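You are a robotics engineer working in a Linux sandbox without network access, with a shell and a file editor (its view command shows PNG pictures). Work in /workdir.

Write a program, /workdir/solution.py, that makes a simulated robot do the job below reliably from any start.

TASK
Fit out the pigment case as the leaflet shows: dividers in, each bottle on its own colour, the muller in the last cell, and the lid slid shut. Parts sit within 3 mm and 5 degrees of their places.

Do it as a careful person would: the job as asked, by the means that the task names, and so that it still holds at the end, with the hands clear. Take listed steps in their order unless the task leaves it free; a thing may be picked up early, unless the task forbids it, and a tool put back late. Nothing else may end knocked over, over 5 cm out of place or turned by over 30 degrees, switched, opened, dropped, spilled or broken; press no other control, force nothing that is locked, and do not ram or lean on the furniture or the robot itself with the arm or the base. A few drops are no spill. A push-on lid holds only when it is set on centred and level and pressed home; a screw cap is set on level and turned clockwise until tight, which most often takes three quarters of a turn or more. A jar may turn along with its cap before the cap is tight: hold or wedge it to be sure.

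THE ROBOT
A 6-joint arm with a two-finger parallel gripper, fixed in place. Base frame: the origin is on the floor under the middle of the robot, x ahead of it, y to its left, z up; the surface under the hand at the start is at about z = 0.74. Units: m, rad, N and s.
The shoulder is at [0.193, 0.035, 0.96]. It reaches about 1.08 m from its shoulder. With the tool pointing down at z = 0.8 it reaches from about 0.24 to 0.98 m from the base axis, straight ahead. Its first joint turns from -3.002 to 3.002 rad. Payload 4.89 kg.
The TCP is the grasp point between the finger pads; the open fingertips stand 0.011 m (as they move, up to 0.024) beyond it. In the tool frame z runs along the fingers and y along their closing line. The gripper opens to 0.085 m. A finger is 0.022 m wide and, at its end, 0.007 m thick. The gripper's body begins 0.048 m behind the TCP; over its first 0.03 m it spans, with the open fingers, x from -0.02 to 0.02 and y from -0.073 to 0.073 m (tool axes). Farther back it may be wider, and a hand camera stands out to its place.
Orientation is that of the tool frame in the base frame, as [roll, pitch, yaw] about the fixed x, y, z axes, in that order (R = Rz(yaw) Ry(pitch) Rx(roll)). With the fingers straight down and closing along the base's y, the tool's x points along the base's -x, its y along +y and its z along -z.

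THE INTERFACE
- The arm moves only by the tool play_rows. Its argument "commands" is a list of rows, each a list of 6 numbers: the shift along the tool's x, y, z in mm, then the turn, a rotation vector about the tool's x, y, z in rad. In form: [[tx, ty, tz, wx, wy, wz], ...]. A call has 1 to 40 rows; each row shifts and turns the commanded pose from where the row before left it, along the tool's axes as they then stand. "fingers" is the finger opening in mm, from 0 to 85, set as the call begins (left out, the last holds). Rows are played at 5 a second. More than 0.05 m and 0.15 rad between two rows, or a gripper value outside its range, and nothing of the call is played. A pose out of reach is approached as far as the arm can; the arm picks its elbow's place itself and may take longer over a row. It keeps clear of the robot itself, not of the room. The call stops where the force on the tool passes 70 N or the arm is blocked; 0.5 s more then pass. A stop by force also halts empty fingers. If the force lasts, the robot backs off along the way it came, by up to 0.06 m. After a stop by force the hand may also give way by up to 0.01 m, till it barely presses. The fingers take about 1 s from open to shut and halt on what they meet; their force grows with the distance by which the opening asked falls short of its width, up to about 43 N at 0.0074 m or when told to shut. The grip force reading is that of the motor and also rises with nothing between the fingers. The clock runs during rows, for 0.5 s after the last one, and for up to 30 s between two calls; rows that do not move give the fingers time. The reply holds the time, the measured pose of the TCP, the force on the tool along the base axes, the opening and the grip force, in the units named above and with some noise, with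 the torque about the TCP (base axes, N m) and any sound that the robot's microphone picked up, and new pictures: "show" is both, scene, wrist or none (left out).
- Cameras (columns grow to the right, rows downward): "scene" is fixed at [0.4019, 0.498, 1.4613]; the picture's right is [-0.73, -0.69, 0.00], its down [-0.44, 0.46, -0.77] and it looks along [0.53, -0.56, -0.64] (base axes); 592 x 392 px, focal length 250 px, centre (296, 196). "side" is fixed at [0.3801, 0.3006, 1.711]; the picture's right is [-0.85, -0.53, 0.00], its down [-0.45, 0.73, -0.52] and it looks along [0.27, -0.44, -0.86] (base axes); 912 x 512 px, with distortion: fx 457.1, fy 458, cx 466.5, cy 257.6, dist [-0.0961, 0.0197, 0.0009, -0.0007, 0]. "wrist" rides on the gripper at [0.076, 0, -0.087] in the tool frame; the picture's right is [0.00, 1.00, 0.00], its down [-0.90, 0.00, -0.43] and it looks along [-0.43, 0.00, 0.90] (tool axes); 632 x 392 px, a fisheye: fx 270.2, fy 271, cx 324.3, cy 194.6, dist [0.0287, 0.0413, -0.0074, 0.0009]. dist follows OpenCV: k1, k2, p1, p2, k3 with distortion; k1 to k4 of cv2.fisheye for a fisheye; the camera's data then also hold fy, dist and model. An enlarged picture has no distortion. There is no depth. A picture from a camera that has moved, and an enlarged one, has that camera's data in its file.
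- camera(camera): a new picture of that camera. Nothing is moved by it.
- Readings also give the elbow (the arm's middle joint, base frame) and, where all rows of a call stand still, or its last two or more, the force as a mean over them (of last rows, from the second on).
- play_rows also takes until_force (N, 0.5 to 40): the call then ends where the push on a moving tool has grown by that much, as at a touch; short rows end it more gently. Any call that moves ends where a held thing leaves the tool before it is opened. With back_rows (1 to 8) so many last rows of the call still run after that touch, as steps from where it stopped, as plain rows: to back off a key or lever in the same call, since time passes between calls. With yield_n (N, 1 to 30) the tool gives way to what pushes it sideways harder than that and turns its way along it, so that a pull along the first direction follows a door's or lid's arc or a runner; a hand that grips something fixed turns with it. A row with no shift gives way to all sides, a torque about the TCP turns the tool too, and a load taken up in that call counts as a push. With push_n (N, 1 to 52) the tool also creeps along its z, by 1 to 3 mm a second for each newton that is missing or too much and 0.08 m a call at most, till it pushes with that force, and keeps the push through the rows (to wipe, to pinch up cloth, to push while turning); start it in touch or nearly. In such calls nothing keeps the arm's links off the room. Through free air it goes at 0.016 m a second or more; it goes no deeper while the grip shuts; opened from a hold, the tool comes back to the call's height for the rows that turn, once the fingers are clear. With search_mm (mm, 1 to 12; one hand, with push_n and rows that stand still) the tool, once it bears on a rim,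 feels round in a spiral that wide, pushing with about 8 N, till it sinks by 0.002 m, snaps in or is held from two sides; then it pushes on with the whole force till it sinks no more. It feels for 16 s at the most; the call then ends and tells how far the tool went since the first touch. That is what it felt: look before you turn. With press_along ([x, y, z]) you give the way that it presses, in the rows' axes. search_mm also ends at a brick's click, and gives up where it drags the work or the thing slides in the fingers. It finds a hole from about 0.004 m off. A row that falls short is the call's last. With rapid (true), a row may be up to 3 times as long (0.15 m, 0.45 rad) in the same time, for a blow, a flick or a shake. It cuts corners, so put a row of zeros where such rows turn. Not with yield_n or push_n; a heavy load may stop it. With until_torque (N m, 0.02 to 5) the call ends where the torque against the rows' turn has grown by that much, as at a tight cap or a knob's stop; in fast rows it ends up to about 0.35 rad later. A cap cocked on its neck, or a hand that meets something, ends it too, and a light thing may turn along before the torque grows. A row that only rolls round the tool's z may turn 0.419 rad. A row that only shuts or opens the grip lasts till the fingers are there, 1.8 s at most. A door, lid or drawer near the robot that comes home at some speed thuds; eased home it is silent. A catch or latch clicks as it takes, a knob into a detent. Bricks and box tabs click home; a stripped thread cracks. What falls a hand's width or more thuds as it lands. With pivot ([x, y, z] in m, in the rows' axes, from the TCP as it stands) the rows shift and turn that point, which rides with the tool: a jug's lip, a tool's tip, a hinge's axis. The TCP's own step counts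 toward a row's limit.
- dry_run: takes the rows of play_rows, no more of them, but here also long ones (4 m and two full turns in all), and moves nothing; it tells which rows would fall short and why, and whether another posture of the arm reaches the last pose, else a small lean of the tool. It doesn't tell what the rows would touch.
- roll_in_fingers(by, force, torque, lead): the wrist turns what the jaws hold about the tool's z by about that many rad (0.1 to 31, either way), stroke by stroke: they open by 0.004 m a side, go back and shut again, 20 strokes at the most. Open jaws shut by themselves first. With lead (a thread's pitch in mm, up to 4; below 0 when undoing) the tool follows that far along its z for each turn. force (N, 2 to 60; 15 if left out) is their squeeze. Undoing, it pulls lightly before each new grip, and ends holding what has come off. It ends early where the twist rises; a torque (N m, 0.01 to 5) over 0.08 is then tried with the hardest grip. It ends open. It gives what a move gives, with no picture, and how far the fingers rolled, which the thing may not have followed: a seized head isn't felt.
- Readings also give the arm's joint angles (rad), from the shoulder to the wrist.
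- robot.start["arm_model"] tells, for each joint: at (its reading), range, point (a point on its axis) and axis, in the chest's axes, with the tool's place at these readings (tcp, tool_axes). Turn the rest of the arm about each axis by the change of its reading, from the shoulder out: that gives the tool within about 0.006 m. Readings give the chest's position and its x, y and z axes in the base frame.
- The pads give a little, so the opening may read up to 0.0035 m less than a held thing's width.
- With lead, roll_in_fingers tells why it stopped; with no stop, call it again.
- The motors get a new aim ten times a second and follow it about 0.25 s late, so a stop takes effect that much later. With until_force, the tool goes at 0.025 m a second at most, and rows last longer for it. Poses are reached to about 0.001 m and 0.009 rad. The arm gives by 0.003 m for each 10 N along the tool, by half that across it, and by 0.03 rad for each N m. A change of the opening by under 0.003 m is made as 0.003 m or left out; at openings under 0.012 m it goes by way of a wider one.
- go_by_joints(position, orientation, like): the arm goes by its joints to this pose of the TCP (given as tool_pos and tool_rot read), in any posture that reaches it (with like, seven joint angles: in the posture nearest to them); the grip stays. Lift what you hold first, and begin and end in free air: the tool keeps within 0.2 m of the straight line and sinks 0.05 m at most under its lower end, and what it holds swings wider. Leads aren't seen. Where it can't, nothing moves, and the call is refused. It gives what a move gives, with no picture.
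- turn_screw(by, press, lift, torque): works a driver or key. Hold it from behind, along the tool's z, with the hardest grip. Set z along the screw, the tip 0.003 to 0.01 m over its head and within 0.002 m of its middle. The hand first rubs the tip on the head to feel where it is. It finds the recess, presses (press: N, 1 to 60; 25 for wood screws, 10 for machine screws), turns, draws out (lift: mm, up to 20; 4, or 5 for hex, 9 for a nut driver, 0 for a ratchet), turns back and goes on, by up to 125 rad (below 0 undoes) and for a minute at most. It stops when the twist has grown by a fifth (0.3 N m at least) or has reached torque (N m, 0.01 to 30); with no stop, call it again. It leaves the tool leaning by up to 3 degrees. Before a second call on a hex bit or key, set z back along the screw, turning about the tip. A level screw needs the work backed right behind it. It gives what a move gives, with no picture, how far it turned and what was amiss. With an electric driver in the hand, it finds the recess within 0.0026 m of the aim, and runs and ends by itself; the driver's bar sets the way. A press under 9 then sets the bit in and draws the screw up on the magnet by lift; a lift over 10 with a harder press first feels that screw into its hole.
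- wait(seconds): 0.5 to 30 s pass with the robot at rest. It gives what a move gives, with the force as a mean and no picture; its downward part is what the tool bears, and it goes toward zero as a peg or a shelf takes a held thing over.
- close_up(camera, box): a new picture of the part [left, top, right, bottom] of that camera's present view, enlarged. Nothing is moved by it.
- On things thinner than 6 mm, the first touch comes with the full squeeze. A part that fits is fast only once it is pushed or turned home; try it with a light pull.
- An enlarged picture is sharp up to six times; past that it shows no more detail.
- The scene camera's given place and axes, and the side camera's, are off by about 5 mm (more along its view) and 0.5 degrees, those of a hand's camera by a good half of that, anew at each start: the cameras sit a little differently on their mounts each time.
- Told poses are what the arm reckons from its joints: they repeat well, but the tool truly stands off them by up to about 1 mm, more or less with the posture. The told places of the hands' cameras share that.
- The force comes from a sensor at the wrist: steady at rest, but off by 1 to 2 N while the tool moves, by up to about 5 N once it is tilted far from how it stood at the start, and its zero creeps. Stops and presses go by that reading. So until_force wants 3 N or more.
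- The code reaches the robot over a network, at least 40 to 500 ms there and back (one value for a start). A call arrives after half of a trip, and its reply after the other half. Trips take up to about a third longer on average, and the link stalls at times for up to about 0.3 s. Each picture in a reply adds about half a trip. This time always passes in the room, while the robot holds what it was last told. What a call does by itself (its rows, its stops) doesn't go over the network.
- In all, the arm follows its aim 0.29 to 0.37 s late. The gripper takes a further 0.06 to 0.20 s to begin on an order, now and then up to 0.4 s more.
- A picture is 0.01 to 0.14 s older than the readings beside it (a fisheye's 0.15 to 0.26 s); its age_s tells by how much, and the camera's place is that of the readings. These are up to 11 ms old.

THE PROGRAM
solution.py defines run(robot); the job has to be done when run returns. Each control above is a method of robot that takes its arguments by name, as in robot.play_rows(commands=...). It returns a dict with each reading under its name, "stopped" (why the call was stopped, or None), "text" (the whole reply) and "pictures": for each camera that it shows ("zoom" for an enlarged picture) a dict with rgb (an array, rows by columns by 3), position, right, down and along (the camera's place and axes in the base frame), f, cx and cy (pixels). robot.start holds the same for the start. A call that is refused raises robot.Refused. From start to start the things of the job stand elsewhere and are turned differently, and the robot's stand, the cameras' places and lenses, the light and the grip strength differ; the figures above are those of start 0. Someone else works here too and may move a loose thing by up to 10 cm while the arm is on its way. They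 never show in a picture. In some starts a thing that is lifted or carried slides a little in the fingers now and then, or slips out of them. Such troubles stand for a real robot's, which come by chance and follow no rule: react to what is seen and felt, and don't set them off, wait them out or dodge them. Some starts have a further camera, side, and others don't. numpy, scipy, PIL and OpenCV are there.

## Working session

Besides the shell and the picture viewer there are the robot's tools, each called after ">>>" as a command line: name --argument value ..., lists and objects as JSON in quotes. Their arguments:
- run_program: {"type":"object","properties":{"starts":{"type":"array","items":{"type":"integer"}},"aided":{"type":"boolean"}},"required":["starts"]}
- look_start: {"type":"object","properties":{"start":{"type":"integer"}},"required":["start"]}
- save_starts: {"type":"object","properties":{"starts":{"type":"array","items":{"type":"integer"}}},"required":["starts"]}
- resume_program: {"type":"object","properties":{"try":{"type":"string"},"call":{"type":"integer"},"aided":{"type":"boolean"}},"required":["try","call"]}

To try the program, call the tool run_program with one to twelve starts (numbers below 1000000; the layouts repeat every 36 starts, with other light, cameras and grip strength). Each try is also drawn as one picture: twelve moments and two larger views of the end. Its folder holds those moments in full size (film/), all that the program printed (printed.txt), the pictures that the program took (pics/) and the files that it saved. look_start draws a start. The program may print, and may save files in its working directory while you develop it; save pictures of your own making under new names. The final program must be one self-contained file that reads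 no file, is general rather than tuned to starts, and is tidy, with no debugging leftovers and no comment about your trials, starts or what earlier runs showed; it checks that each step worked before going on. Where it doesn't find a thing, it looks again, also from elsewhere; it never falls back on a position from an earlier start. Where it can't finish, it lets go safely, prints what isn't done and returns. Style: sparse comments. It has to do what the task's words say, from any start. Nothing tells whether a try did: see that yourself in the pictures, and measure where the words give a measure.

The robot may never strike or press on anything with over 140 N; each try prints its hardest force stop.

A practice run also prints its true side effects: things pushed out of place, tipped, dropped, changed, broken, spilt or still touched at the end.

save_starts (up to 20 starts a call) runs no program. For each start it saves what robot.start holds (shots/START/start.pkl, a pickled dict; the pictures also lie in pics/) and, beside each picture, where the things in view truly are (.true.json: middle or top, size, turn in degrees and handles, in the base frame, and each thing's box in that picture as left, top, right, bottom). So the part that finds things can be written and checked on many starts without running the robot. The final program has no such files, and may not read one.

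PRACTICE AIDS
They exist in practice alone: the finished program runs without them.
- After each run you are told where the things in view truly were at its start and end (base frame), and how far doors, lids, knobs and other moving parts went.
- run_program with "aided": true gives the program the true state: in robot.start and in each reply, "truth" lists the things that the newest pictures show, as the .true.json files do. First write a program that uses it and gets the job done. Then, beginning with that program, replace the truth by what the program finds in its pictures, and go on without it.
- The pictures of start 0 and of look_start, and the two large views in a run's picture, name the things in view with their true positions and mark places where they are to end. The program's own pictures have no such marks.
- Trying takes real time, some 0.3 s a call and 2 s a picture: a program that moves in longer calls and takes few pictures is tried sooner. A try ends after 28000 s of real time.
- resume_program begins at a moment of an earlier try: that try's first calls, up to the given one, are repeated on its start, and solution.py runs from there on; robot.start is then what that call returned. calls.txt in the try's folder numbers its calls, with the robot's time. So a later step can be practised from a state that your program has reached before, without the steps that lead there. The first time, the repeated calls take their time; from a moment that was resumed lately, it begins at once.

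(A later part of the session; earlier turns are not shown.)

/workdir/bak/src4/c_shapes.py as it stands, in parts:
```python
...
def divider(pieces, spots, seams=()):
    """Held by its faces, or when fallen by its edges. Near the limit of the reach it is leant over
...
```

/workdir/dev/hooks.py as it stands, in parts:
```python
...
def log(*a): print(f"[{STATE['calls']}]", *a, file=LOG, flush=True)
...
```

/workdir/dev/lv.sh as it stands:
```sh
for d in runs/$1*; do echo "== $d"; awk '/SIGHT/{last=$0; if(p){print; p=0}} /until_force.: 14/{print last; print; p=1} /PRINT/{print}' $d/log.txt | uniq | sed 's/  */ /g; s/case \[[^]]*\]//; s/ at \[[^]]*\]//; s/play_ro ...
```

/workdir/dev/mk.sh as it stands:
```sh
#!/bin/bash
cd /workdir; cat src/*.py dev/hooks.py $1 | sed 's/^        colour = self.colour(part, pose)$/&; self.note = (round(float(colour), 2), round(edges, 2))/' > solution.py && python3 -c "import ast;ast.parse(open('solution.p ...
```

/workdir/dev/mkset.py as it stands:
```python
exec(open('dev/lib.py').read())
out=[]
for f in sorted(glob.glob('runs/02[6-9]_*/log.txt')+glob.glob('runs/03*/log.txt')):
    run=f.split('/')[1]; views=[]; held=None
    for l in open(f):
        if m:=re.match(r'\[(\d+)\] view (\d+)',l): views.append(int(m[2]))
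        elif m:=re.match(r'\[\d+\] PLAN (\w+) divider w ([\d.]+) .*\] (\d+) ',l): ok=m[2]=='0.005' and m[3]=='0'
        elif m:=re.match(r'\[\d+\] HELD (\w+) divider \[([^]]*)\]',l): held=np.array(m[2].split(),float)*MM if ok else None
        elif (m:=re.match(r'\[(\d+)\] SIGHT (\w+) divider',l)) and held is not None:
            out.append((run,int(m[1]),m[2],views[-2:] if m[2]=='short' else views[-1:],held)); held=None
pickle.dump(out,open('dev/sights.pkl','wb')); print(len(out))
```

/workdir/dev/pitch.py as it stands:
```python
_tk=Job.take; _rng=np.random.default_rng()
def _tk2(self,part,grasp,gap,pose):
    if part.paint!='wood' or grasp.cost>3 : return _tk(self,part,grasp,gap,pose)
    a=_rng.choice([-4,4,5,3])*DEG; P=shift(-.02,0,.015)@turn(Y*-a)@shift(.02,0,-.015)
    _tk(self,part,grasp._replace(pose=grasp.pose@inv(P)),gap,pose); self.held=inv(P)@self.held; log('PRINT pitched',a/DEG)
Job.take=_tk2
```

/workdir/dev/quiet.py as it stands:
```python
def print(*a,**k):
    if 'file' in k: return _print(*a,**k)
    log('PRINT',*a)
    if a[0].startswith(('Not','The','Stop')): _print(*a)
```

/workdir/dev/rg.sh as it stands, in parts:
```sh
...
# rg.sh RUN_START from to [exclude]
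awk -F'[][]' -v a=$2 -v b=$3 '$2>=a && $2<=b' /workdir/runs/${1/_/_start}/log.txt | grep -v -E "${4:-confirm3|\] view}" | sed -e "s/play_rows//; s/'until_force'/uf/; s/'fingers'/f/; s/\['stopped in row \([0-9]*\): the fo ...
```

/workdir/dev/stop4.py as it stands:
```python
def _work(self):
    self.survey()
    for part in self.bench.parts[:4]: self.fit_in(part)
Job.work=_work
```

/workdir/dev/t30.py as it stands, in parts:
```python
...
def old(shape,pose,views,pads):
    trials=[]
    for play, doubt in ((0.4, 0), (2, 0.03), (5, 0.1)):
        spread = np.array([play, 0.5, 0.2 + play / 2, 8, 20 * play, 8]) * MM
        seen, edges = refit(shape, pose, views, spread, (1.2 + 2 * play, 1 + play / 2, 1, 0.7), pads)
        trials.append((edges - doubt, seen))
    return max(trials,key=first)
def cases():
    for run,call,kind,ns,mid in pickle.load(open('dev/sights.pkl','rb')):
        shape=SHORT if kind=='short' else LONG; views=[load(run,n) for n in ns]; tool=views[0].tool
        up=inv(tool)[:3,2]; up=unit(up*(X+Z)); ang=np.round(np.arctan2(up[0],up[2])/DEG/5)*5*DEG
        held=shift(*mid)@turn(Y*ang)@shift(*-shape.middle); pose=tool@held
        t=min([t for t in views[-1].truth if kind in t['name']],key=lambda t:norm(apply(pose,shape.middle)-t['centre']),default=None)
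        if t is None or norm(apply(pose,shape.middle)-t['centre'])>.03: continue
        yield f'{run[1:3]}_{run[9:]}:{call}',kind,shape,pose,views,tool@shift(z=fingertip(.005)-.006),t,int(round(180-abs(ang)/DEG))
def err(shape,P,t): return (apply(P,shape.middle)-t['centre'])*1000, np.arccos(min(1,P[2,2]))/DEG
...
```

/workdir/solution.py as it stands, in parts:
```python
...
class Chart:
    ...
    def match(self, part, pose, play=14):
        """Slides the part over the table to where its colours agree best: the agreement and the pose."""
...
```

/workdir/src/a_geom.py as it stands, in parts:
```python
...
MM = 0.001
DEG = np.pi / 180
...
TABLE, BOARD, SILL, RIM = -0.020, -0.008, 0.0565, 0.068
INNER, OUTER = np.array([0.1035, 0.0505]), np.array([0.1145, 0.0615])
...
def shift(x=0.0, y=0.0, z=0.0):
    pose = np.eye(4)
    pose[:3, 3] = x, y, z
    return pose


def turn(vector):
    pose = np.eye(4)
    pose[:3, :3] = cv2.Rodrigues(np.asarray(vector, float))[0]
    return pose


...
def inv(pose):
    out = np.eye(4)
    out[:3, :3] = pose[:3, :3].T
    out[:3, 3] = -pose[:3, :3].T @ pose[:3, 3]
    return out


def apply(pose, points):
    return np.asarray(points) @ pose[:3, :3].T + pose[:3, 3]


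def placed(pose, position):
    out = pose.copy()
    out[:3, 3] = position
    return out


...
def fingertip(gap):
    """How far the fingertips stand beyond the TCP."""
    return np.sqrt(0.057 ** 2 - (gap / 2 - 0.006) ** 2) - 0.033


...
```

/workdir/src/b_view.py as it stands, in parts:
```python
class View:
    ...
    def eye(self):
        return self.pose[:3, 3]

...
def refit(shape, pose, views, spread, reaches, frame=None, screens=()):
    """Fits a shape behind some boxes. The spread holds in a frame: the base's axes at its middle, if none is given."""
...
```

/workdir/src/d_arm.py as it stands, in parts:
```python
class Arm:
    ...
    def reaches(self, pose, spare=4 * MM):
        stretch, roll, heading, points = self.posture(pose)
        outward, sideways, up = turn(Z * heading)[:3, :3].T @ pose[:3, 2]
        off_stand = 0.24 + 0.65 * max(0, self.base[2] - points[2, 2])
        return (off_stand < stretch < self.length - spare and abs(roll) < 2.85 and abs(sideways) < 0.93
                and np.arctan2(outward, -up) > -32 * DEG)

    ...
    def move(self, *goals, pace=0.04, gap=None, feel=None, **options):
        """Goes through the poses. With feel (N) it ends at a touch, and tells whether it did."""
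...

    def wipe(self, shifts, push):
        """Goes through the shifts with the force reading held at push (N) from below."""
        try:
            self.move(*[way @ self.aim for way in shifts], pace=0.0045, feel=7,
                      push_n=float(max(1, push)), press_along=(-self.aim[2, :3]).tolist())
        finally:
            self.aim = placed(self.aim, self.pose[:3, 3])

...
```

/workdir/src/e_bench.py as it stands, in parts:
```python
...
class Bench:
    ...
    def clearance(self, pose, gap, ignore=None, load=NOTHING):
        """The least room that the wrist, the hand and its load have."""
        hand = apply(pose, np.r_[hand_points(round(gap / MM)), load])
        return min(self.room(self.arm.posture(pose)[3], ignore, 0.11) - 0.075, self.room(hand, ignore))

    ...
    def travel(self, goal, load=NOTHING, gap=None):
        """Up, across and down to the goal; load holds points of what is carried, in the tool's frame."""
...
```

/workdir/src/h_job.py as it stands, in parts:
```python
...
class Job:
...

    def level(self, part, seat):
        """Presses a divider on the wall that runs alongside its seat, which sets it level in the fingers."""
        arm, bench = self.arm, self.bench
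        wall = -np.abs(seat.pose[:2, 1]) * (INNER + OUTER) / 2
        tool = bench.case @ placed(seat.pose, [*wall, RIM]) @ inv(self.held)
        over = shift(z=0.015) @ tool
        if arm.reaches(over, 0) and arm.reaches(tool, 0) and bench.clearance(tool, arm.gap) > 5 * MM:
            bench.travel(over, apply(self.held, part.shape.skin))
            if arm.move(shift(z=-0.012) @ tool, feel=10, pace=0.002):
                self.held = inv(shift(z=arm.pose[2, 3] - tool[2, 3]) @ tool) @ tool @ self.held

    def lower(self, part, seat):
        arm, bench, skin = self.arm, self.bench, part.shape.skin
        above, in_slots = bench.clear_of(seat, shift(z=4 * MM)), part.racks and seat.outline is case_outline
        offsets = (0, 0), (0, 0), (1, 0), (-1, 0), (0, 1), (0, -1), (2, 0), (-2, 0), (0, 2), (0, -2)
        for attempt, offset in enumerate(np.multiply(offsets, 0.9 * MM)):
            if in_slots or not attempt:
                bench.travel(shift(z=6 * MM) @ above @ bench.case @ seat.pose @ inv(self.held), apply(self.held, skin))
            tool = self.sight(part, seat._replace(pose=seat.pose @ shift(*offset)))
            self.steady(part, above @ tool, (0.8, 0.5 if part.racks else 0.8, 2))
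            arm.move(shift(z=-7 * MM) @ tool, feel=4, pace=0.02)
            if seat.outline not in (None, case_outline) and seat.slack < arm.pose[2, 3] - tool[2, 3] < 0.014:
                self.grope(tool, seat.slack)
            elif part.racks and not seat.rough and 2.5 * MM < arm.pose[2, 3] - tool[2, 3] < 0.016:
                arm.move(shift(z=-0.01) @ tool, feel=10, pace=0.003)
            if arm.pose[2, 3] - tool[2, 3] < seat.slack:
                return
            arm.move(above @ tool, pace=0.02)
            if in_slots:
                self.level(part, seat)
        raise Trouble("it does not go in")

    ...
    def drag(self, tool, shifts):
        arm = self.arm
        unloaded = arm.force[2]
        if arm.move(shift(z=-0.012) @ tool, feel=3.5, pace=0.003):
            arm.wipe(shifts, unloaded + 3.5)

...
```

>>> run_program --starts '[138,146,155]' --aided true

```text
start 138: the program ran to its end; ended at 534 s after 205 calls; force stops 0; side effects: none; picture: runs/034_start138/film.png
truly, at the start (base frame, m): long divider middle [0.654, -0.12, 0.772], turned -90.0 degrees; short divider middle [0.879, -0.465, 0.772], turned -90.0 degrees; short divider middle [0.829, -0.465, 0.772], turned -90.0 degrees; short divider middle [0.779, -0.465, 0.772], turned -90.0 degrees; ultramarine bottle middle [0.547, 0.021, 0.76], turned 132.0 degrees; malachite bottle middle [0.884, 0.115, 0.778], turned -122.0 degrees; yellow ochre bottle middle [0.9, 0.272, 0.771], turned -78.0 degrees; cinnabar bottle middle [0.685, 0.06, 0.778], turned 34.0 degrees; vine black bottle middle [0.963, 0.204, 0.76], turned -82.0 degrees; chalk white bottle middle [0.589, 0.152, 0.772], turned -137.0 degrees; violet earth bottle middle [0.667,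 0.218, 0.778], turned 79.0 degrees; stone muller middle [0.794, 0.114, 0.778], turned -128.0 degrees; sliding lid middle [0.679, -0.41, 0.773], turned -90.0 degrees
truly, at the end (base frame, m): long divider middle [0.799, -0.12, 0.777], turned 90.0 degrees; short divider middle [0.799, -0.173, 0.777], turned 179.0 degrees; short divider middle [0.799, -0.12, 0.777], turned 179.0 degrees; short divider middle [0.8, -0.067, 0.777], turned 180.0 degrees; ultramarine bottle middle [0.547, 0.021, 0.76], turned 132.0 degrees; malachite bottle middle [0.884, 0.115, 0.778], turned -122.0 degrees; yellow ochre bottle middle [0.9, 0.272, 0.771], turned -79.0 degrees; cinnabar bottle middle [0.685, 0.06, 0.778], turned 34.0 degrees; vine black bottle middle [0.963, 0.204, 0.76], turned -82.0 degrees; chalk white bottle middle [0.588, 0.152, 0.772], turned -137.0 degrees; violet earth bottle middle [0.667, 0.218, 0.778], turned 79.0 degrees; stone muller middle [0.794, 0.114, 0.778], turned -128.0 degrees; sliding lid middle [0.679, -0.41, 0.773], turned -90.0 degrees; pigment case middle [0.799, -0.12, 0.79], turned -90.0 degrees; pigment case leaflet middle [1.019, -0.15, 0.873], turned -90.0 degrees; pigment case work board middle [0.759, -0.15, 0.752], turned -90.0 degrees
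Not done: ultramarine, malachite, yellow ochre, cinnabar, vine black, chalk white, violet earth, muller, lid

start 146: the program ran to its end; ended at 1067 s after 458 calls; force stops 0; side effects: none; picture: runs/034_start146/film.png
truly, at the start (base frame, m): long divider middle [0.704, -0.27, 0.772], turned -90.0 degrees; short divider middle [0.929, -0.615, 0.772], turned -90.0 degrees; short divider middle [0.879, -0.615, 0.772], turned -90.0 degrees; short divider middle [0.829, -0.615, 0.772], turned -90.0 degrees; ultramarine bottle middle [0.636, -0.313, 0.771], turned 102.0 degrees; malachite bottle middle [0.733, -0.094, 0.778], turned -77.0 degrees; yellow ochre bottle middle [0.608, -0.14, 0.761], turned 87.0 degrees; cinnabar bottle middle [0.642, 0.117, 0.771], turned 73.0 degrees; vine black bottle middle [0.924, 0.093, 0.778], turned 152.0 degrees; chalk white bottle middle [0.766, 0.092, 0.778], turned 110.0 degrees; violet earth bottle middle [0.954, -0.024, 0.778], turned 104.0 degrees; stone muller middle [0.845, 0.051, 0.778], turned 111.0 degrees; sliding lid middle [0.729, -0.56, 0.773], turned -90.0 degrees; pigment case middle [0.849, -0.27, 0.79], turned -90.0 degrees
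truly, at the end (base frame, m): long divider middle [0.85, -0.271, 0.777], turned 90.0 degrees; short divider middle [0.851, -0.324, 0.777], turned 180.0 degrees; short divider middle [0.851, -0.271, 0.777], turned 0.0 degrees; short divider middle [0.851, -0.217, 0.777], turned -180.0 degrees; ultramarine bottle middle [0.636, -0.313, 0.771], turned 102.0 degrees; malachite bottle middle [0.733, -0.094, 0.778], turned -77.0 degrees; yellow ochre bottle middle [0.608, -0.14, 0.761], turned 87.0 degrees; cinnabar bottle middle [0.642, 0.117, 0.771], turned 73.0 degrees; vine black bottle middle [0.924, 0.093, 0.778], turned 152.0 degrees; chalk white bottle middle [0.766, 0.092, 0.778], turned 110.0 degrees; violet earth bottle middle [0.954, -0.024, 0.778], turned 104.0 degrees; stone muller middle [0.845, 0.051, 0.778], turned 111.0 degrees; sliding lid middle [0.729, -0.56, 0.773], turned -90.0 degrees; pigment case middle [0.85, -0.27, 0.79], turned -90.0 degrees; pigment case leaflet middle [1.069, -0.3, 0.873], turned -90.0 degrees; pigment case work board middle [0.809, -0.3, 0.752], turned -90.0 degrees
Not done: ultramarine, malachite, yellow ochre, cinnabar, vine black, chalk white, violet earth, muller, lid

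start 155: the program ran to its end; ended at 506 s after 230 calls; force stops 0; side effects: none; picture: runs/034_start155/film.png
truly, at the start (base frame, m): long divider middle [0.413, -0.512, 0.772], turned -135.0 degrees; short divider middle [0.328, -0.915, 0.772], turned -135.0 degrees; short divider middle [0.293, -0.88, 0.772], turned -135.0 degrees; short divider middle [0.257, -0.844, 0.772], turned -135.0 degrees; ultramarine bottle middle [0.527, -0.373, 0.778], turned 69.0 degrees; malachite bottle middle [0.676, -0.322, 0.778], turned 128.0 degrees; yellow ochre bottle middle [0.745, -0.392, 0.778], turned 133.0 degrees; cinnabar bottle middle [0.6, -0.479, 0.778], turned -152.0 degrees; vine black bottle middle [0.809, -0.433, 0.778], turned 179.0 degrees; chalk white bottle middle [0.627, -0.278, 0.778], turned 30.0 degrees; violet earth bottle middle [0.738, -0.477, 0.778], turned -135.0 degrees; stone muller middle [0.675, -0.413, 0.778], turned -135.0 degrees; sliding lid middle [0.226, -0.735, 0.773], turned -135.0 degrees; pigment case work board middle [0.466, -0.607, 0.752], turned -135.0 degrees; pigment case middle [0.515, -0.614, 0.79], turned -135.0 degrees
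truly, at the end (base frame, m): long divider middle [0.516, -0.615, 0.777], turned 45.0 degrees; short divider middle [0.478, -0.652, 0.777], turned 135.0 degrees; short divider middle [0.516, -0.615, 0.777], turned 135.0 degrees; short divider middle [0.554, -0.578, 0.777], turned 135.0 degrees; ultramarine bottle middle [0.527, -0.373, 0.778], turned 69.0 degrees; malachite bottle middle [0.676, -0.322, 0.778], turned 128.0 degrees; yellow ochre bottle middle [0.745, -0.392, 0.778], turned 133.0 degrees; cinnabar bottle middle [0.6, -0.479, 0.778], turned -152.0 degrees; vine black bottle middle [0.809, -0.433, 0.778], turned 179.0 degrees; chalk white bottle middle [0.627, -0.278, 0.778], turned 30.0 degrees; violet earth bottle middle [0.738, -0.477, 0.778], turned -135.0 degrees; stone muller middle [0.675, -0.413, 0.778], turned -135.0 degrees; sliding lid middle [0.226, -0.735, 0.773], turned -135.0 degrees; pigment case middle [0.516, -0.615, 0.79], turned -135.0 degrees; pigment case leaflet middle [0.65, -0.791, 0.873], turned -135.0 degrees; pigment case work board middle [0.466, -0.607, 0.752], turned -135.0 degrees
Not done: ultramarine, malachite, yellow ochre, cinnabar, vine black, chalk white, violet earth, muller, lid
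```

```bash
cd /workdir && cat src/*.py > solution.py; cp -r src bak/src11; for d in runs/034*; do echo "== $d"; python3 - $d <<'E'
import re,sys
out=[]
for l in open(sys.argv[1]+'/log.txt'):
    if m:=re.match(r'\[(\d+)\] SIGHT (\w)\w+ divider.* at \[([^]]*)\] tilt ([\d.]+) ERR \[([^]]*)\] ttilt (\d+)',l):
        at=[float(x) for x in m[3].split()]; out.append(f"{m[1]}{'H' if abs(at[1])<8 else 'R'}({m[4]}/{m[6]} z{m[5].split()[2]})")
    elif "'until_force': 10" in l: out.append('P')
    elif 'PRINT' in l: out.append('\n  '+l.split('PRINT')[1].strip()[:45])
print(' '.join(out))
E
done
```

```text
== runs/034_start138

  pitched 4.0 107H(1.0/4 z1.5) 
  pitched -4.0 131H(3.7/4 z-0.3) 
  pitched 4.0 155H(0.4/4 z2.6) P 163H(0.5/0 z0.1) 
  pitched 5.0 187H(0.1/5 z3.1) P 197H(0.7/0 z0.2) 
  Not done: ultramarine, malachite, yellow ochr
== runs/034_start146

  pitched -4.0 105H(2.8/4 z-1.) 
  pitched 5.0 132R(0.5/5 z4.5) 
  pitched 5.0 157H(0.4/5 z4.4) P 165H(0.1/1 z1.3) 194R(0.3/1 z-0.5) 
  pitched 3.0 
  short divider: stopped in row 6: the held thi 
  pitched 3.0 230H(0.5/3 z1.8) P 240H(0.1/2 z1.5) P 248H(0.1/0 z-0.2) P 258H(1.0/0 z0.5) 295R(0.2/2 z1.1) P 
  pitched 4.0 
  short divider: stopped in row 6: the held thi 
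  pitched -4.0 334H(0.2/4 z-2.5) P 344H(0.5/7 z-6.3) P 352H(0.8/11 z-11.6) P 360H(1.2/15 z-14.5) P 368H(1.1/19 z-16.6) P 
  pitched 4.0 390R(4.7/4 z0.2) 
  pitched -4.0 410H(0.5/4 z-0.6) P 420H(0.7/6 z-5.5) P 430H(2.2/9 z-5.6) P 438H(0.6/6 z-5.4) P 450H(1.6/1 z1.2) 
  Not done: ultramarine, malachite, yellow ochr
== runs/034_start155

  pitched 3.0 85H(0.1/7 z6.7) P 92H(0.3/6 z6.3) P 101H(1.3/1 z-1.) P 108H(0.4/0 z-0.6) 
  pitched 5.0 130H(0.2/5 z4.1) P 138H(0.4/0 z0.3) 
  pitched 3.0 162H(0.7/3 z3.1) P 172H(0.1/3 z3.) P 180H(0.5/0 z1.4) P 190H(0.3/0 z-0.1) P 200H(0.5/0 z-0.8) 
  pitched 3.0 222H(2.4/3 z-0.6) 
  Not done: ultramarine, malachite, yellow ochr
```

```bash
cd /workdir && grep -n "" runs/034_start146/log.txt | sed 's/^[0-9]*://' | awk -F'[][]' '$2>=322 && $2<=378' | grep -v "view\|play_rows 3 {}" | sed 's/  */ /g; s/play_rows//; s/stopped in row//; s/: the force on the tool//; s/slid.*true/true/' | cut -c1-170; echo; awk -F'[][]' '$2>=162 && $2<=180' runs/034_start155/log.txt | grep "until\|SIGHT" | sed 's/  */ /g; s/play_rows//; s/stopped in row//; s/: the force on the tool//; s/slid.*true/true/' | cut -c1-170
```

```text
[322] .  11 {'fingers': 30.0} [0.7374, -0.1497, 0.9112] F [-0.31, 0.34, 0.08] T [-0.01, -0.05, 0.0] g 0.03 0.0 
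[324] .  10 {'fingers': 30.0} [0.6547, -0.2558, 0.902] F [-0.85, 0.08, -0.35] T [-0.06, -0.19, -0.04] g 0.03 0.1 
[325] confirm3 short divider 1.3 (0.99, 0.75) at [ -4.3 -141.6 12. ] tilt 0.0 ERR [4.3 0.7 0.6] ttilt 0
[325] confirm3 short divider 1.3 (0.99, 0.75) at [ -4.3 -141.6 12. ] tilt 0.0 ERR [4.3 0.7 0.6] ttilt 0
[325] confirm3 short divider 1.17 (0.89, 0.67) at [ 3.1 -144.5 12. ] tilt 0.0 ERR [ 1.4 -6.7 0.6] ttilt 0
[325] confirm3 short divider 1.37 (0.93, 0.84) at [ -4.3 -144.5 12. ] tilt 0.0 ERR [1.3 0.7 0.6] ttilt 0
[325] confirm3 short divider 1.06 (0.63, 0.68) at [ -7.1 -149. 24.6] tilt 138.0 ERR [-3.2 3.5 13.2] ttilt 0
[325] confirm3 short divider 1.09 (0.68, 0.68) at [ -7.4 -149.1 24.6] tilt 41.9 ERR [-3.2 3.8 13.2] ttilt 0
[325] confirm3 short divider 1.2 (0.86, 0.71) at [ -9.7 -153.8 23. ] tilt 166.1 ERR [-8. 6.1 11.6] ttilt 0
[325] confirm3 short divider 1.19 (0.86, 0.7) at [ -10.2 -154.2 23.7] tilt 11.4 ERR [-8.4 6.6 12.3] ttilt 0
[325] confirm3 short divider 0.29 (0.09, 0.49) at [ 37.3 -140.5 21.1] tilt 135.5 ERR [ 5.4 -40.9 9.7] ttilt 0
[325] confirm3 short divider 0.18 (0.05, 0.47) at [ 37.9 -139.9 20.4] tilt 44.8 ERR [ 6. -41.5 9. ] ttilt 0
[325] confirm3 short divider 0.0 (0.0, 0.55) at [ 3.2 -170.2 50.3] tilt 42.4 ERR [-24.3 -6.8 38.9] ttilt 0
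[325] confirm3 short divider 0.0 (0.0, 0.53) at [ 1.9 -170.8 51. ] tilt 137.4 ERR [-24.9 -5.5 39.6] ttilt 0
[325] confirm3 short divider 0.1 (0.03, 0.58) at [ -1.9 -153.1 55.9] tilt 14.4 ERR [-7.2 -1.7 44.5] ttilt 0
[325] confirm3 short divider 0.07 (0.02, 0.53) at [ -2.9 -153. 55.7] tilt 166.0 ERR [-7.2 -0.7 44.3] ttilt 0
[325] confirm3 short divider 0.51 (0.15, 0.52) at [ -9.9 -162.4 25.6] tilt 156.1 ERR [-16.5 6.3 14.2] ttilt 0
[325] confirm3 short divider 0.58 (0.17, 0.51) at [ -9.9 -162.3 25.6] tilt 23.5 ERR [-16.4 6.3 14.2] ttilt 0
[325] confirm3 short divider 0.0 (0.0, 0.51) at [ -6.1 -174.6 32.8] tilt 129.2 ERR [-28.7 2.5 21.4] ttilt 0
[325] confirm3 short divider 0.0 (0.0, 0.48) at [ -6.8 -172.8 30.6] tilt 50.6 ERR [-26.9 3.2 19.2] ttilt 0
[325] confirm3 short divider 0.05 (0.01, 0.44) at [ -2.9 -175.2 39.3] tilt 90.0 ERR [-29.4 -0.7 27.9] ttilt 0
[325] confirm3 short divider 0.28 (0.08, 0.46) at [ -2.9 -175.1 44.7] tilt 95.9 ERR [-29.2 -0.8 33.3] ttilt 0
[325] confirm3 short divider 1.38 (0.93, 0.84) at [ -4.3 -144.6 12. ] tilt 180.0 ERR [1.3 0.7 0.6] ttilt 0
[325] confirm3 short divider 0.56 (0.17, 0.62) at [ -4.5 -137.3 3.6] tilt 29.6 ERR [ 8.6 0.9 -7.8] ttilt 0
[325] confirm3 short divider 0.0 (0.86, 0.81) at [ -4.4 -142.2 2.6] tilt 18.6 ERR [ 3.6 0.8 -8.8] ttilt 0
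[325] confirm3 short divider 0.96 (0.88, 0.51) at [ -4.3 -149.2 12. ] tilt 0.0 ERR [-3.3 0.7 0.6] ttilt 0
[325] confirm3 short divider 0.0 (0.0, 0.64) at [ -2.1 -153.8 10. ] tilt 28.4 ERR [-7.9 -1.5 -1.4] ttilt 0
[325] confirm3 short divider 1.33 (0.93, 0.8) at [ -4.3 -144.5 12. ] tilt 0.0 ERR [1.3 0.7 0.6] ttilt 0
[325] confirm3 short divider 1.48 (0.93, 0.93) at [ -4.3 -144.5 12. ] tilt 0.0 ERR [1.3 0.7 0.6] ttilt 0
[325] confirm3 short divider 1.38 (0.93, 0.84) at [ -4.3 -144.5 12. ] tilt 0.0 ERR [1.3 0.7 0.6] ttilt 0
[325] confirm3 short divider 1.35 (0.93, 0.81) at [ -4.3 -144.5 12. ] tilt 0.0 ERR [1.3 0.7 0.6] ttilt 0
[325] FIND short divider at [ -4.3 -144.5 12. ] tilt 0.0 ERR [1.3 0.7 0.6] ttilt 0 2.8s
[325] PLAN short divider w 0.005 cost 0.0 rel tilt 0 pick tilt 0 to [53. 0. 0.] 0 1.0s
[326] .  17 {'fingers': 23.0} [0.7058, -0.2846, 0.8725] F [-0.92, 0.88, 0.31] T [-0.15, -0.17, 0.02] g 0.0228 0.0 
[327] confirm1 short divider 1.34 (0.5, 0.95) at [ -4.1 -144.7 12. ] tilt 0.0 ERR [1.2 0.5 0.6] ttilt 0
[328] .  30 {'until_force': 5} [0.7058, -0.2459, 0.8194] F [-0.27, 0.94, 0.2] T [-0.18, -0.06, 0.01] g 0.0228 0.1 
[329] .  5 {'until_force': 5} [0.7056, -0.245, 0.7996] F [-0.22, 0.27, 0.85] T [-0.03, -0.04, 0.02] g 0.0228 0.0 
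[330] .  4 {'fingers': 0.0} [0.7051, -0.245, 0.7995] F [-1.83, 0.48, 0.84] T [-0.08, 0.07, 0.01] g 0.0049 24.2 
[330] HELD short divider [22.4 0. 25.4] true [22.9 0. 25.9]
[330] PRINT pitched -4.0
[331] .  6 {} [0.7058, -0.2444, 0.8176] F [-0.52, 0.88, -0.14] T [-0.13, -0.05, -0.02] g 0.0049 24.6 
[332] .  34 {} [0.8714, -0.3228, 0.8872] F [-0.66, 0.95, 0.79] T [-0.17, -0.11, 0.0] g 0.0049 24.6 
[334] SIGHT short divider true [22.5 -0.3 26.1] at [53.5 0.2 97.9] tilt 0.2 ERR [ 1.2 0.3 -2.5] ttilt 4
[338] .  11 {'until_force': 4} [0.8721, -0.3225, 0.8653] F [-0.3, 0.9, -0.3] T [-0.13, -0.04, -0.01] g 0.0049 24.3 [' 4 ']
[339] .  7 {} [0.8708, -0.3231, 0.8829] F [-0.61, 0.57, -0.11] T [-0.09, -0.09, 0.0] g 0.0049 23.8 
[340] .  14 {} [0.8716, -0.1609, 0.8896] F [-0.81, 0.24, -0.29] T [-0.03, -0.14, 0.01] g 0.0049 24.3 
[341] .  16 {'until_force': 10} [0.8712, -0.1609, 0.8761] F [-0.4, 0.3, 0.6] T [-0.06, -0.07, 0.0] g 0.0049 24.5 [' 12']
[342] .  18 {} [0.8712, -0.3221, 0.8895] F [-0.61, 1.34, 0.43] T [-0.25, -0.09, 0.01] g 0.0049 25.4 
[344] SIGHT short divider true [23.3 -0.2 24.4] at [51.9 2.1 98.1] tilt 0.5 ERR [ 3. 0.7 -6.3] ttilt 7
[346] .  11 {'until_force': 4} [0.8696, -0.3231, 0.8607] F [-0.8, 0.6, 0.5] T [-0.11, -0.1, 0.01] g 0.0049 24.1 [' 4 ']
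[347] .  4 {} [0.8694, -0.3229, 0.8846] F [-0.52, 0.81, -0.34] T [-0.12, -0.05, 0.0] g 0.0049 24.7 
[348] .  14 {} [0.8701, -0.1615, 0.8911] F [-0.6, 0.62, 0.52] T [-0.09, -0.12, 0.0] g 0.0049 24.0 
[349] .  16 {'until_force': 10} [0.8703, -0.1618, 0.8771] F [-1.1, 0.8, 0.2] T [-0.12, -0.13, 0.0] g 0.0049 24.5 [' 12']
[350] .  18 {} [0.8696, -0.3228, 0.8916] F [-0.83, 0.58, 0.05] T [-0.09, -0.12, 0.0] g 0.0049 24.3 
[352] SIGHT short divider true [23.4 -0.4 22.8] at [53.2 1.5 96.8] tilt 0.8 ERR [ 4.5 0.4 -11.6] ttilt 11
[354] .  11 {'until_force': 4} [0.8679, -0.3224, 0.8553] F [-0.7, 0.8, -0.6] T [-0.12, -0.11, 0.0] g 0.0049 24.8 [' 5 ']
[355] .  8 {} [0.8681, -0.3224, 0.8875] F [-0.61, 0.78, -0.3] T [-0.09, -0.09, 0.0] g 0.0049 24.4 
[356] .  14 {} [0.8692, -0.1615, 0.8957] F [-0.42, 0.85, 0.43] T [-0.13, -0.1, -0.01] g 0.0049 24.8 
[357] .  16 {'until_force': 10} [0.8684, -0.1613, 0.8783] F [-0.6, 0.3, 0.9] T [-0.03, -0.08, 0.01] g 0.0049 24.0 [' 14']
[358] .  18 {} [0.8678, -0.3226, 0.8917] F [-0.83, 0.89, 0.17] T [-0.1, -0.1, 0.01] g 0.0049 24.0 
[360] SIGHT short divider true [23.4 0.2 21.2] at [52.9 2. 95.9] tilt 1.2 ERR [ 6.9 -0.2 -14.5] ttilt 15
[362] .  11 {'until_force': 4} [0.8668, -0.3229, 0.8498] F [-1.3, 1.6, -0.4] T [-0.23, -0.18, 0.0] g 0.0049 24.3 [' 6 ']
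[363] .  8 {} [0.867, -0.3226, 0.8889] F [-0.36, 0.76, -0.47] T [-0.09, -0.04, 0.0] g 0.0049 24.4 
[364] .  14 {} [0.8668, -0.1611, 0.896] F [-0.59, 1.04, -0.4] T [-0.16, -0.04, 0.0] g 0.0049 24.8 
[365] .  16 {'until_force': 10} [0.8664, -0.1613, 0.8803] F [-0.4, 0.4, 1.3] T [-0.06, -0.14, 0.01] g 0.0049 23.8 [' 13']
[366] .  18 {} [0.8665, -0.323, 0.8941] F [-0.69, 0.91, -0.06] T [-0.19, -0.13, -0.01] g 0.0049 23.7 
[368] SIGHT short divider true [23.7 0.4 20.1] at [53.1 2.2 97.8] tilt 1.1 ERR [ 9.1 -0.4 -16.6] ttilt 19
[370] .  11 {'until_force': 4} [0.8649, -0.3231, 0.8259] F [-0.6, 0.9, -0.1] T [-0.13, -0.07, 0.01] g 0.0049 24.3 [' 8 ']
[371] .  10 {'until_force': 10} [0.8652, -0.3233, 0.8162] F [-0.6, 0.3, 0.6] T [-0.07, -0.12, 0.03] g 0.0049 25.0 [' 8 ']
[372] .  4 {'fingers': 14.0} [0.8651, -0.3232, 0.8162] F [-0.66, 0.59, 0.49] T [-0.08, -0.06, 0.01] g 0.0141 0.1 
[373] .  5 {} [0.8651, -0.3233, 0.8408] F [-1.03, 0.77, 0.12] T [-0.09, -0.16, 0.0] g 0.0141 0.0 
[374] .  7 {} [0.8648, -0.3241, 0.8731] F [-0.65, 0.9, -0.53] T [-0.15, -0.05, 0.02] g 0.0141 0.2 
[375] .  10 {'fingers': 30.0} [0.8799, -0.3217, 0.9324] F [-0.68, 0.56, -0.09] T [-0.13, -0.15, 0.0] g 0.03 0.2 
[377] .  13 {'fingers': 30.0} [0.8984, -0.2411, 0.9251] F [-0.77, 1.06, 0.04] T [-0.17, -0.11, 0.0] g 0.03 0.1 

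[162] SIGHT short divider true [21.4 0.2 31.6] at [-0.1 -1. 99.6] tilt 0.7 ERR [-1. 0.3 3.1] ttilt 3
[166] .  11 {'until_force': 4} [0.5314, -0.6296, 0.8733] F [-0.4, 0.0, 0.7] T [-0.06, -0.04, 0.01] g 0.0049 35.4 [' 3 ']
[169] .  16 {'until_force': 10} [0.6088, -0.5523, 0.875] F [0.0, -0.3, 1.2] T [0.09, 0.02, 0.02] g 0.0049 35.1 [' 12']
[172] SIGHT short divider true [21.6 -0.3 32.2] at [ 0. -1. 99.6] tilt 0.1 ERR [-0.6 1.2 3. ] ttilt 3
[174] .  11 {'until_force': 4} [0.532, -0.6296, 0.8739] F [-1.0, -0.1, 0.9] T [-0.04, -0.12, 0.02] g 0.0049 34.8 [' 3 ']
[177] .  16 {'until_force': 10} [0.6098, -0.5533, 0.8754] F [-0.1, -0.2, 0.8] T [-0.01, -0.03, 0.02] g 0.0049 35.0 [' 13']
[180] SIGHT short divider true [21.6 -0.2 30.3] at [ 0.3 1.7 99.9] tilt 0.5 ERR [-0.2 0.1 1.4] ttilt 0
```

```bash
cd /workdir && sed -i 's/held)); held=None/held))/' dev/mkset.py && python3 dev/mkset.py && cat > dev/t33.py <<'E'
__name__='x'; exec(open('dev/t30.py').read())
R=[]
for name,kind,shape,pose,views,pads,t,rel in cases():
    if t['tilt']>60: continue
    row=[]
    for a in range(-20,21,4):
        P=pads@turn(Y*a*DEG)@inv(pads)@pose
        seen,e=refit(shape,P,views,np.array([2,.5,2,8,25,8])*MM,(5,2,1,.7),pads); d,tl=err(shape,seen,t); row.append((e,tl,d[2],a))
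    e,P=old(shape,pose,views,pads); d,tl=err(shape,P,t)
    R.append((name,kind,rel,t['tilt'],(e,tl,d[2]),np.array(row)))
pickle.dump(R,open('/tmp/R.pkl','wb'))
for name,kind,rel,tt,o,row in R:
    if tt>=6: print(name,kind[0],rel,'t',tt,'old %.2f %.0f %.0f |'%o,' '.join(f"{e*100:.0f}{'*' if abs(tl-tt)<1.6 and abs(z)<1.6 else ' '}" for e,tl,z,a in row))
E
OMP_NUM_THREADS=1 timeout 570 python3 dev/t33.py
```

```text
375
27_113:680 s 20 t 6 old 0.81 4 10 | 81  86  84  83  85  85  85  88  88  90  90 
28_120:359 s 0 t 6 old 0.79 1 3 | 83  83  83  85  84  84  84  82  81  81  81 
28_122:499 s 0 t 6 old 0.91 0 -3 | 88  90  89  88  93  92  89* 91* 86  85  82 
28_122:504 s 0 t 8 old 0.91 1 -2 | 88  89  88  91  90  94  92* 92* 86  81  84 
28_122:511 s 0 t 9 old 0.77 3 -4 | 82  82  77  79  86  80  89  74  78  85  81 
32_152:101 l 0 t 7 old 0.84 5 -1 | 77  80  86  88  84  86  86* 89* 86  79  77 
32_152:107 l 0 t 17 old 0.85 16 -0 | 72  71  76  73  74  82  85  85  96* 93* 92 
32_158:233 s 5 t 7 old 0.91 1 4 | 70  75  75  77  76  95  94  91* 67  76  73 
32_158:238 s 5 t 9 old 0.93 0 2 | 88  91  91  88  95  96  97  95  93  79  87 
32_158:245 s 5 t 8 old 0.88 1 1 | 73  79  77  81  87  86  82  82  85* 80  90 
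32_158:266 s 5 t 6 old 0.86 1 1 | 88  88  88  86  88  81  81  91  91  91  91 
34_146:344 s 0 t 7 old 0.87 2 0 | 88  89  89  88  91  90  95* 95* 93  87  81 
34_146:352 s 0 t 11 old 0.80 2 -4 | 84  83  87  84  84  89  84  87  95  92  87 
34_146:360 s 0 t 15 old 0.81 5 -3 | 78  77  80  80  80  80  85  88  92  93  89 
34_146:368 s 0 t 19 old 0.82 5 -3 | 72  76  81  81  82  82  86  85  87* 94* 95*
34_146:420 s 0 t 6 old 0.85 3 1 | 89  92  92  87  89  91  95* 94* 96* 87  81 
34_146:430 s 0 t 9 old 0.85 9 1 | 83  85  92  87  88  91  93  95* 95  93  88 
34_146:438 s 5 t 6 old 0.93 5 1 | 83  85  88  86  88  96* 96  94  83  87  85 
34_155:85 l 0 t 7 old 0.74 0 4 | 70  72  77  79* 75  74  70  71  65  62  65 
34_155:92 l 0 t 6 old 0.67 0 4 | 69  69  72  74* 72  65  66  66  59  64  73 
```

```bash
cd /workdir && python3 - <<'E'
p='src/h_job.py'; s=open(p).read()
a=s.index("    def level(self, part, seat):"); b=s.index("    def lower(self, part, seat):")
new='''    def level(self, part, seat, sunk):
        """Sets a divider level by pressing it on the wall alongside its seat. Its longer end goes first,
        by as much as the rim may have pushed that up while the hand sank."""
        arm, bench = self.arm, self.bench
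        pose = bench.case @ placed(seat.pose, [*-np.abs(seat.pose[:2, 1]) * (INNER + OUTER) / 2, RIM])
        pads = apply(inv(self.held), Z * (fingertip(arm.gap) - 0.006))
        pitch = -np.sign(pads[0]) * np.clip(sunk, 0, 0.012) / (part.shape.half + abs(pads[0]))
        tool = pose @ shift(*pads) @ turn(Y * pitch) @ shift(*-pads) @ inv(self.held)
        over = shift(z=0.025) @ tool
        if arm.reaches(over, 0) and arm.reaches(tool, 0) and bench.clearance(tool, arm.gap) > 5 * MM:
            bench.travel(over, apply(self.held, part.shape.skin))
            unloaded = arm.force[2]
            if arm.move(shift(z=-0.012) @ tool, feel=6, pace=0.003):
                arm.wipe([np.eye(4)] * 10, unloaded + 8)
                self.held = inv(shift(z=arm.pose[2, 3] - tool[2, 3]) @ tool) @ pose

'''
s=s[:a]+new+s[b:]
s=s.replace('''            if arm.pose[2, 3] - tool[2, 3] < seat.slack:
                return
            arm.move(above @ tool, pace=0.02)
            if in_slots:
                self.level(part, seat)
''','''            height = arm.pose[2, 3] - tool[2, 3]
            if height < seat.slack:
                return
            arm.move(above @ tool, pace=0.02)
            if in_slots:
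                self.level(part, seat, RIM - height)
''')
s=s.replace("arm.wipe(shifts, unloaded + 3.5)","arm.wipe(shifts, unloaded + 3.5, feel=7)")
open(p,'w').write(s)
p='src/d_arm.py'; s=open(p).read()
s=s.replace("def wipe(self, shifts, push):","def wipe(self, shifts, push, feel=None):").replace("pace=0.0045, feel=7,","pace=0.0045, feel=feel,")
open(p,'w').write(s)
E
sed -i 's/\[-4,4,5,3\]/[-4,4,6,-5]/' dev/pitch.py
cat > dev/lv.py <<'E'
import re,sys,glob
for d in sorted(glob.glob(f'runs/{sys.argv[1]}*')):
  out=['==',d]
  for l in open(d+'/log.txt'):
    if m:=re.match(r'\[(\d+)\] SIGHT (\w)\w+ divider.* at \[([^]]*)\] tilt ([\d.]+) ERR \[([^]]*)\] ttilt (\d+)',l):
        at=[float(x) for x in m[3].split()]; out.append(f"{m[1]}{'H' if abs(at[1])<8 else 'R'}({m[4]}/{m[6]} z{m[5].split()[2]})")
    elif "'push_n'" in l: out.append('P'+re.findall(r'F \[.*?, .*?, (.*?)\]',l)[0])
    elif 'PRINT' in l: out.append('\n  '+l.split('PRINT')[1].strip()[:45])
  print(' '.join(out))
E
dev/mk.sh "dev/full.py dev/quiet.py dev/stop4.py dev/pitch.py"; awk 'length>120' src/*.py
```

```text
(no output)
```

>>> run_program --starts '[138,146,155,126]' --aided true

```text
start 138: the program ran to its end; ended at 596 s after 234 calls; force stops 0; side effects: none; picture: runs/035_start138/film.png
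truly, at the start (base frame, m): long divider middle [0.654, -0.12, 0.772], turned -90.0 degrees; short divider middle [0.879, -0.465, 0.772], turned -90.0 degrees; short divider middle [0.829, -0.465, 0.772], turned -90.0 degrees; short divider middle [0.779, -0.465, 0.772], turned -90.0 degrees; ultramarine bottle middle [0.547, 0.021, 0.76], turned 132.0 degrees; malachite bottle middle [0.884, 0.115, 0.778], turned -122.0 degrees; yellow ochre bottle middle [0.9, 0.272, 0.771], turned -78.0 degrees; cinnabar bottle middle [0.685, 0.06, 0.778], turned 34.0 degrees; vine black bottle middle [0.963, 0.204, 0.76], turned -82.0 degrees; chalk white bottle middle [0.589, 0.152, 0.772], turned -137.0 degrees; violet earth bottle middle [0.667, 0.218, 0.778], turned 79.0 degrees; stone muller middle [0.794, 0.114, 0.778], turned -128.0 degrees; sliding lid middle [0.679, -0.41, 0.773], turned -90.0 degrees
truly, at the end (base frame, m): long divider middle [0.8, -0.12, 0.777], turned 90.0 degrees; short divider middle [0.799, -0.173, 0.777], turned 179.0 degrees; short divider middle [0.8, -0.12, 0.777], turned 179.0 degrees; short divider middle [0.799, -0.066, 0.777], turned 180.0 degrees; ultramarine bottle middle [0.547, 0.021, 0.76], turned 132.0 degrees; malachite bottle middle [0.884, 0.115, 0.778], turned -122.0 degrees; yellow ochre bottle middle [0.9, 0.272, 0.771], turned -79.0 degrees; cinnabar bottle middle [0.685, 0.06, 0.778], turned 34.0 degrees; vine black bottle middle [0.963, 0.204, 0.76], turned -82.0 degrees; chalk white bottle middle [0.588, 0.152, 0.772], turned -137.0 degrees; violet earth bottle middle [0.667, 0.218, 0.778], turned 79.0 degrees; stone muller middle [0.794, 0.114, 0.778], turned -128.0 degrees; sliding lid middle [0.679, -0.41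, 0.773], turned -90.0 degrees; pigment case middle [0.799, -0.12, 0.79], turned -90.0 degrees; pigment case leaflet middle [1.019, -0.15, 0.873], turned -90.0 degrees; pigment case work board middle [0.759, -0.15, 0.752], turned -90.0 degrees
Not done: ultramarine, malachite, yellow ochre, cinnabar, vine black, chalk white, violet earth, muller, lid

start 146: the program ran to its end; ended at 976 s after 407 calls; force stops 0; side effects: none; picture: runs/035_start146/film.png
truly, at the start (base frame, m): long divider middle [0.704, -0.27, 0.772], turned -90.0 degrees; short divider middle [0.929, -0.615, 0.772], turned -90.0 degrees; short divider middle [0.879, -0.615, 0.772], turned -90.0 degrees; short divider middle [0.829, -0.615, 0.772], turned -90.0 degrees; ultramarine bottle middle [0.636, -0.313, 0.771], turned 102.0 degrees; malachite bottle middle [0.733, -0.094, 0.778], turned -77.0 degrees; yellow ochre bottle middle [0.608, -0.14, 0.761], turned 87.0 degrees; cinnabar bottle middle [0.642, 0.117, 0.771], turned 73.0 degrees; vine black bottle middle [0.924, 0.093, 0.778], turned 152.0 degrees; chalk white bottle middle [0.766, 0.092, 0.778], turned 110.0 degrees; violet earth bottle middle [0.954, -0.024, 0.778], turned 104.0 degrees; stone muller middle [0.845, 0.051, 0.778], turned 111.0 degrees; sliding lid middle [0.729, -0.56, 0.773], turned -90.0 degrees; pigment case middle [0.849, -0.27, 0.79], turned -90.0 degrees
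truly, at the end (base frame, m): long divider middle [0.85, -0.269, 0.777], turned 90.0 degrees; short divider middle [0.85, -0.322, 0.777], turned 0.0 degrees; short divider middle [0.85, -0.27, 0.777], turned -179.0 degrees; short divider middle [0.85, -0.216, 0.777], turned -179.0 degrees; ultramarine bottle middle [0.636, -0.313, 0.771], turned 102.0 degrees; malachite bottle middle [0.733, -0.094, 0.778], turned -77.0 degrees; yellow ochre bottle middle [0.608, -0.14, 0.761], turned 87.0 degrees; cinnabar bottle middle [0.642, 0.117, 0.771], turned 73.0 degrees; vine black bottle middle [0.924, 0.093, 0.778], turned 152.0 degrees; chalk white bottle middle [0.766, 0.092, 0.778], turned 110.0 degrees; violet earth bottle middle [0.954, -0.024, 0.778], turned 104.0 degrees; stone muller middle [0.845, 0.051, 0.778], turned 111.0 degrees; sliding lid middle [0.729, -0.56, 0.773], turned -90.0 degrees; pigment case middle [0.85, -0.27, 0.79], turned -90.0 degrees; pigment case work board middle [0.809, -0.3, 0.752], turned -90.0 degrees; pigment case leaflet middle [1.069, -0.3, 0.873], turned -90.0 degrees
solution.py:1950: RuntimeWarning: invalid value encountered in arccos
  s=f"at {apply(inv(K),m)*1000} tilt {np.arccos(min(1,pose[2,2]))/DEG:.1f}"
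Not done: ultramarine, malachite, yellow ochre, cinnabar, vine black, chalk white, violet earth, muller, lid

start 155: the program ran to its end; ended at 474 s after 216 calls; force stops 0; side effects: none; picture: runs/035_start155/film.png
truly, at the start (base frame, m): long divider middle [0.413, -0.512, 0.772], turned -135.0 degrees; short divider middle [0.328, -0.915, 0.772], turned -135.0 degrees; short divider middle [0.293, -0.88, 0.772], turned -135.0 degrees; short divider middle [0.257, -0.844, 0.772], turned -135.0 degrees; ultramarine bottle middle [0.527, -0.373, 0.778], turned 69.0 degrees; malachite bottle middle [0.676, -0.322, 0.778], turned 128.0 degrees; yellow ochre bottle middle [0.745, -0.392, 0.778], turned 133.0 degrees; cinnabar bottle middle [0.6, -0.479, 0.778], turned -152.0 degrees; vine black bottle middle [0.809, -0.433, 0.778], turned 179.0 degrees; chalk white bottle middle [0.627, -0.278, 0.778], turned 30.0 degrees; violet earth bottle middle [0.738, -0.477, 0.778], turned -135.0 degrees; stone muller middle [0.675, -0.413, 0.778], turned -135.0 degrees; sliding lid middle [0.226, -0.735, 0.773], turned -135.0 degrees; pigment case work board middle [0.466, -0.607, 0.752], turned -135.0 degrees; pigment case middle [0.515, -0.614, 0.79], turned -135.0 degrees
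truly, at the end (base frame, m): long divider middle [0.516, -0.616, 0.777], turned 45.0 degrees; short divider middle [0.478, -0.653, 0.777], turned 135.0 degrees; short divider middle [0.516, -0.616, 0.777], turned 134.0 degrees; short divider middle [0.553, -0.578, 0.777], turned 135.0 degrees; ultramarine bottle middle [0.527, -0.373, 0.778], turned 69.0 degrees; malachite bottle middle [0.676, -0.322, 0.778], turned 128.0 degrees; yellow ochre bottle middle [0.745, -0.392, 0.778], turned 133.0 degrees; cinnabar bottle middle [0.6, -0.479, 0.778], turned -152.0 degrees; vine black bottle middle [0.809, -0.433, 0.778], turned 179.0 degrees; chalk white bottle middle [0.627, -0.278, 0.778], turned 29.0 degrees; violet earth bottle middle [0.738, -0.477, 0.778], turned -135.0 degrees; stone muller middle [0.675, -0.413, 0.778], turned -135.0 degrees; sliding lid middle [0.226, -0.735, 0.773], turned -135.0 degrees; pigment case middle [0.516, -0.615, 0.79], turned -135.0 degrees; pigment case leaflet middle [0.65, -0.791, 0.873], turned -135.0 degrees; pigment case work board middle [0.466, -0.607, 0.752], turned -135.0 degrees
Not done: ultramarine, malachite, yellow ochre, cinnabar, vine black, chalk white, violet earth, muller, lid

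start 126: the program ran to its end; ended at 473 s after 214 calls; force stops 0; side effects: none; picture: runs/035_start126/film.png
truly, at the start (base frame, m): long divider middle [0.604, -0.22, 0.772], turned -90.0 degrees; short divider middle [0.829, -0.565, 0.772], turned -90.0 degrees; short divider middle [0.779, -0.565, 0.772], turned -90.0 degrees; short divider middle [0.729, -0.565, 0.772], turned -90.0 degrees; ultramarine bottle middle [0.509, -0.029, 0.761], turned 105.0 degrees; malachite bottle middle [0.575, 0.207, 0.76], turned 175.0 degrees; yellow ochre bottle middle [0.766, 0.11, 0.778], turned 38.0 degrees; cinnabar bottle middle [0.639, -0.069, 0.778], turned -84.0 degrees; vine black bottle middle [0.908, 0.133, 0.761], turned 97.0 degrees; chalk white bottle middle [0.599, 0.054, 0.778], turned 39.0 degrees; violet earth bottle middle [0.841, 0.029, 0.778], turned -123.0 degrees; stone muller middle [0.719, 0.035, 0.778], turned -90.0 degrees; sliding lid middle [0.629, -0.51, 0.773], turned -90.0 degrees; pigment case work board middle [0.709, -0.25, 0.752], turned -90.0 degrees; pigment case middle [0.749, -0.22, 0.79], turned -90.0 degrees
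truly, at the end (base frame, m): long divider middle [0.75, -0.22, 0.777], turned 90.0 degrees; short divider middle [0.75, -0.273, 0.777], turned -180.0 degrees; short divider middle [0.75, -0.219, 0.777], turned 180.0 degrees; short divider middle [0.749, -0.167, 0.777], turned 180.0 degrees; ultramarine bottle middle [0.509, -0.029, 0.761], turned 105.0 degrees; malachite bottle middle [0.575, 0.207, 0.76], turned 175.0 degrees; yellow ochre bottle middle [0.766, 0.11, 0.778], turned 38.0 degrees; cinnabar bottle middle [0.639, -0.069, 0.778], turned -84.0 degrees; vine black bottle middle [0.908, 0.133, 0.761], turned 97.0 degrees; chalk white bottle middle [0.599, 0.054, 0.778], turned 39.0 degrees; violet earth bottle middle [0.841, 0.029, 0.778], turned -123.0 degrees; stone muller middle [0.719, 0.035, 0.778], turned -90.0 degrees; sliding lid middle [0.629, -0.51, 0.773], turned -90.0 degrees; pigment case middle [0.749, -0.22, 0.79], turned -90.0 degrees; pigment case leaflet middle [0.969, -0.25, 0.873], turned -90.0 degrees; pigment case work board middle [0.709, -0.25, 0.752], turned -90.0 degrees
Not done: ultramarine, malachite, yellow ochre, cinnabar, vine black, chalk white, violet earth, muller, lid
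```

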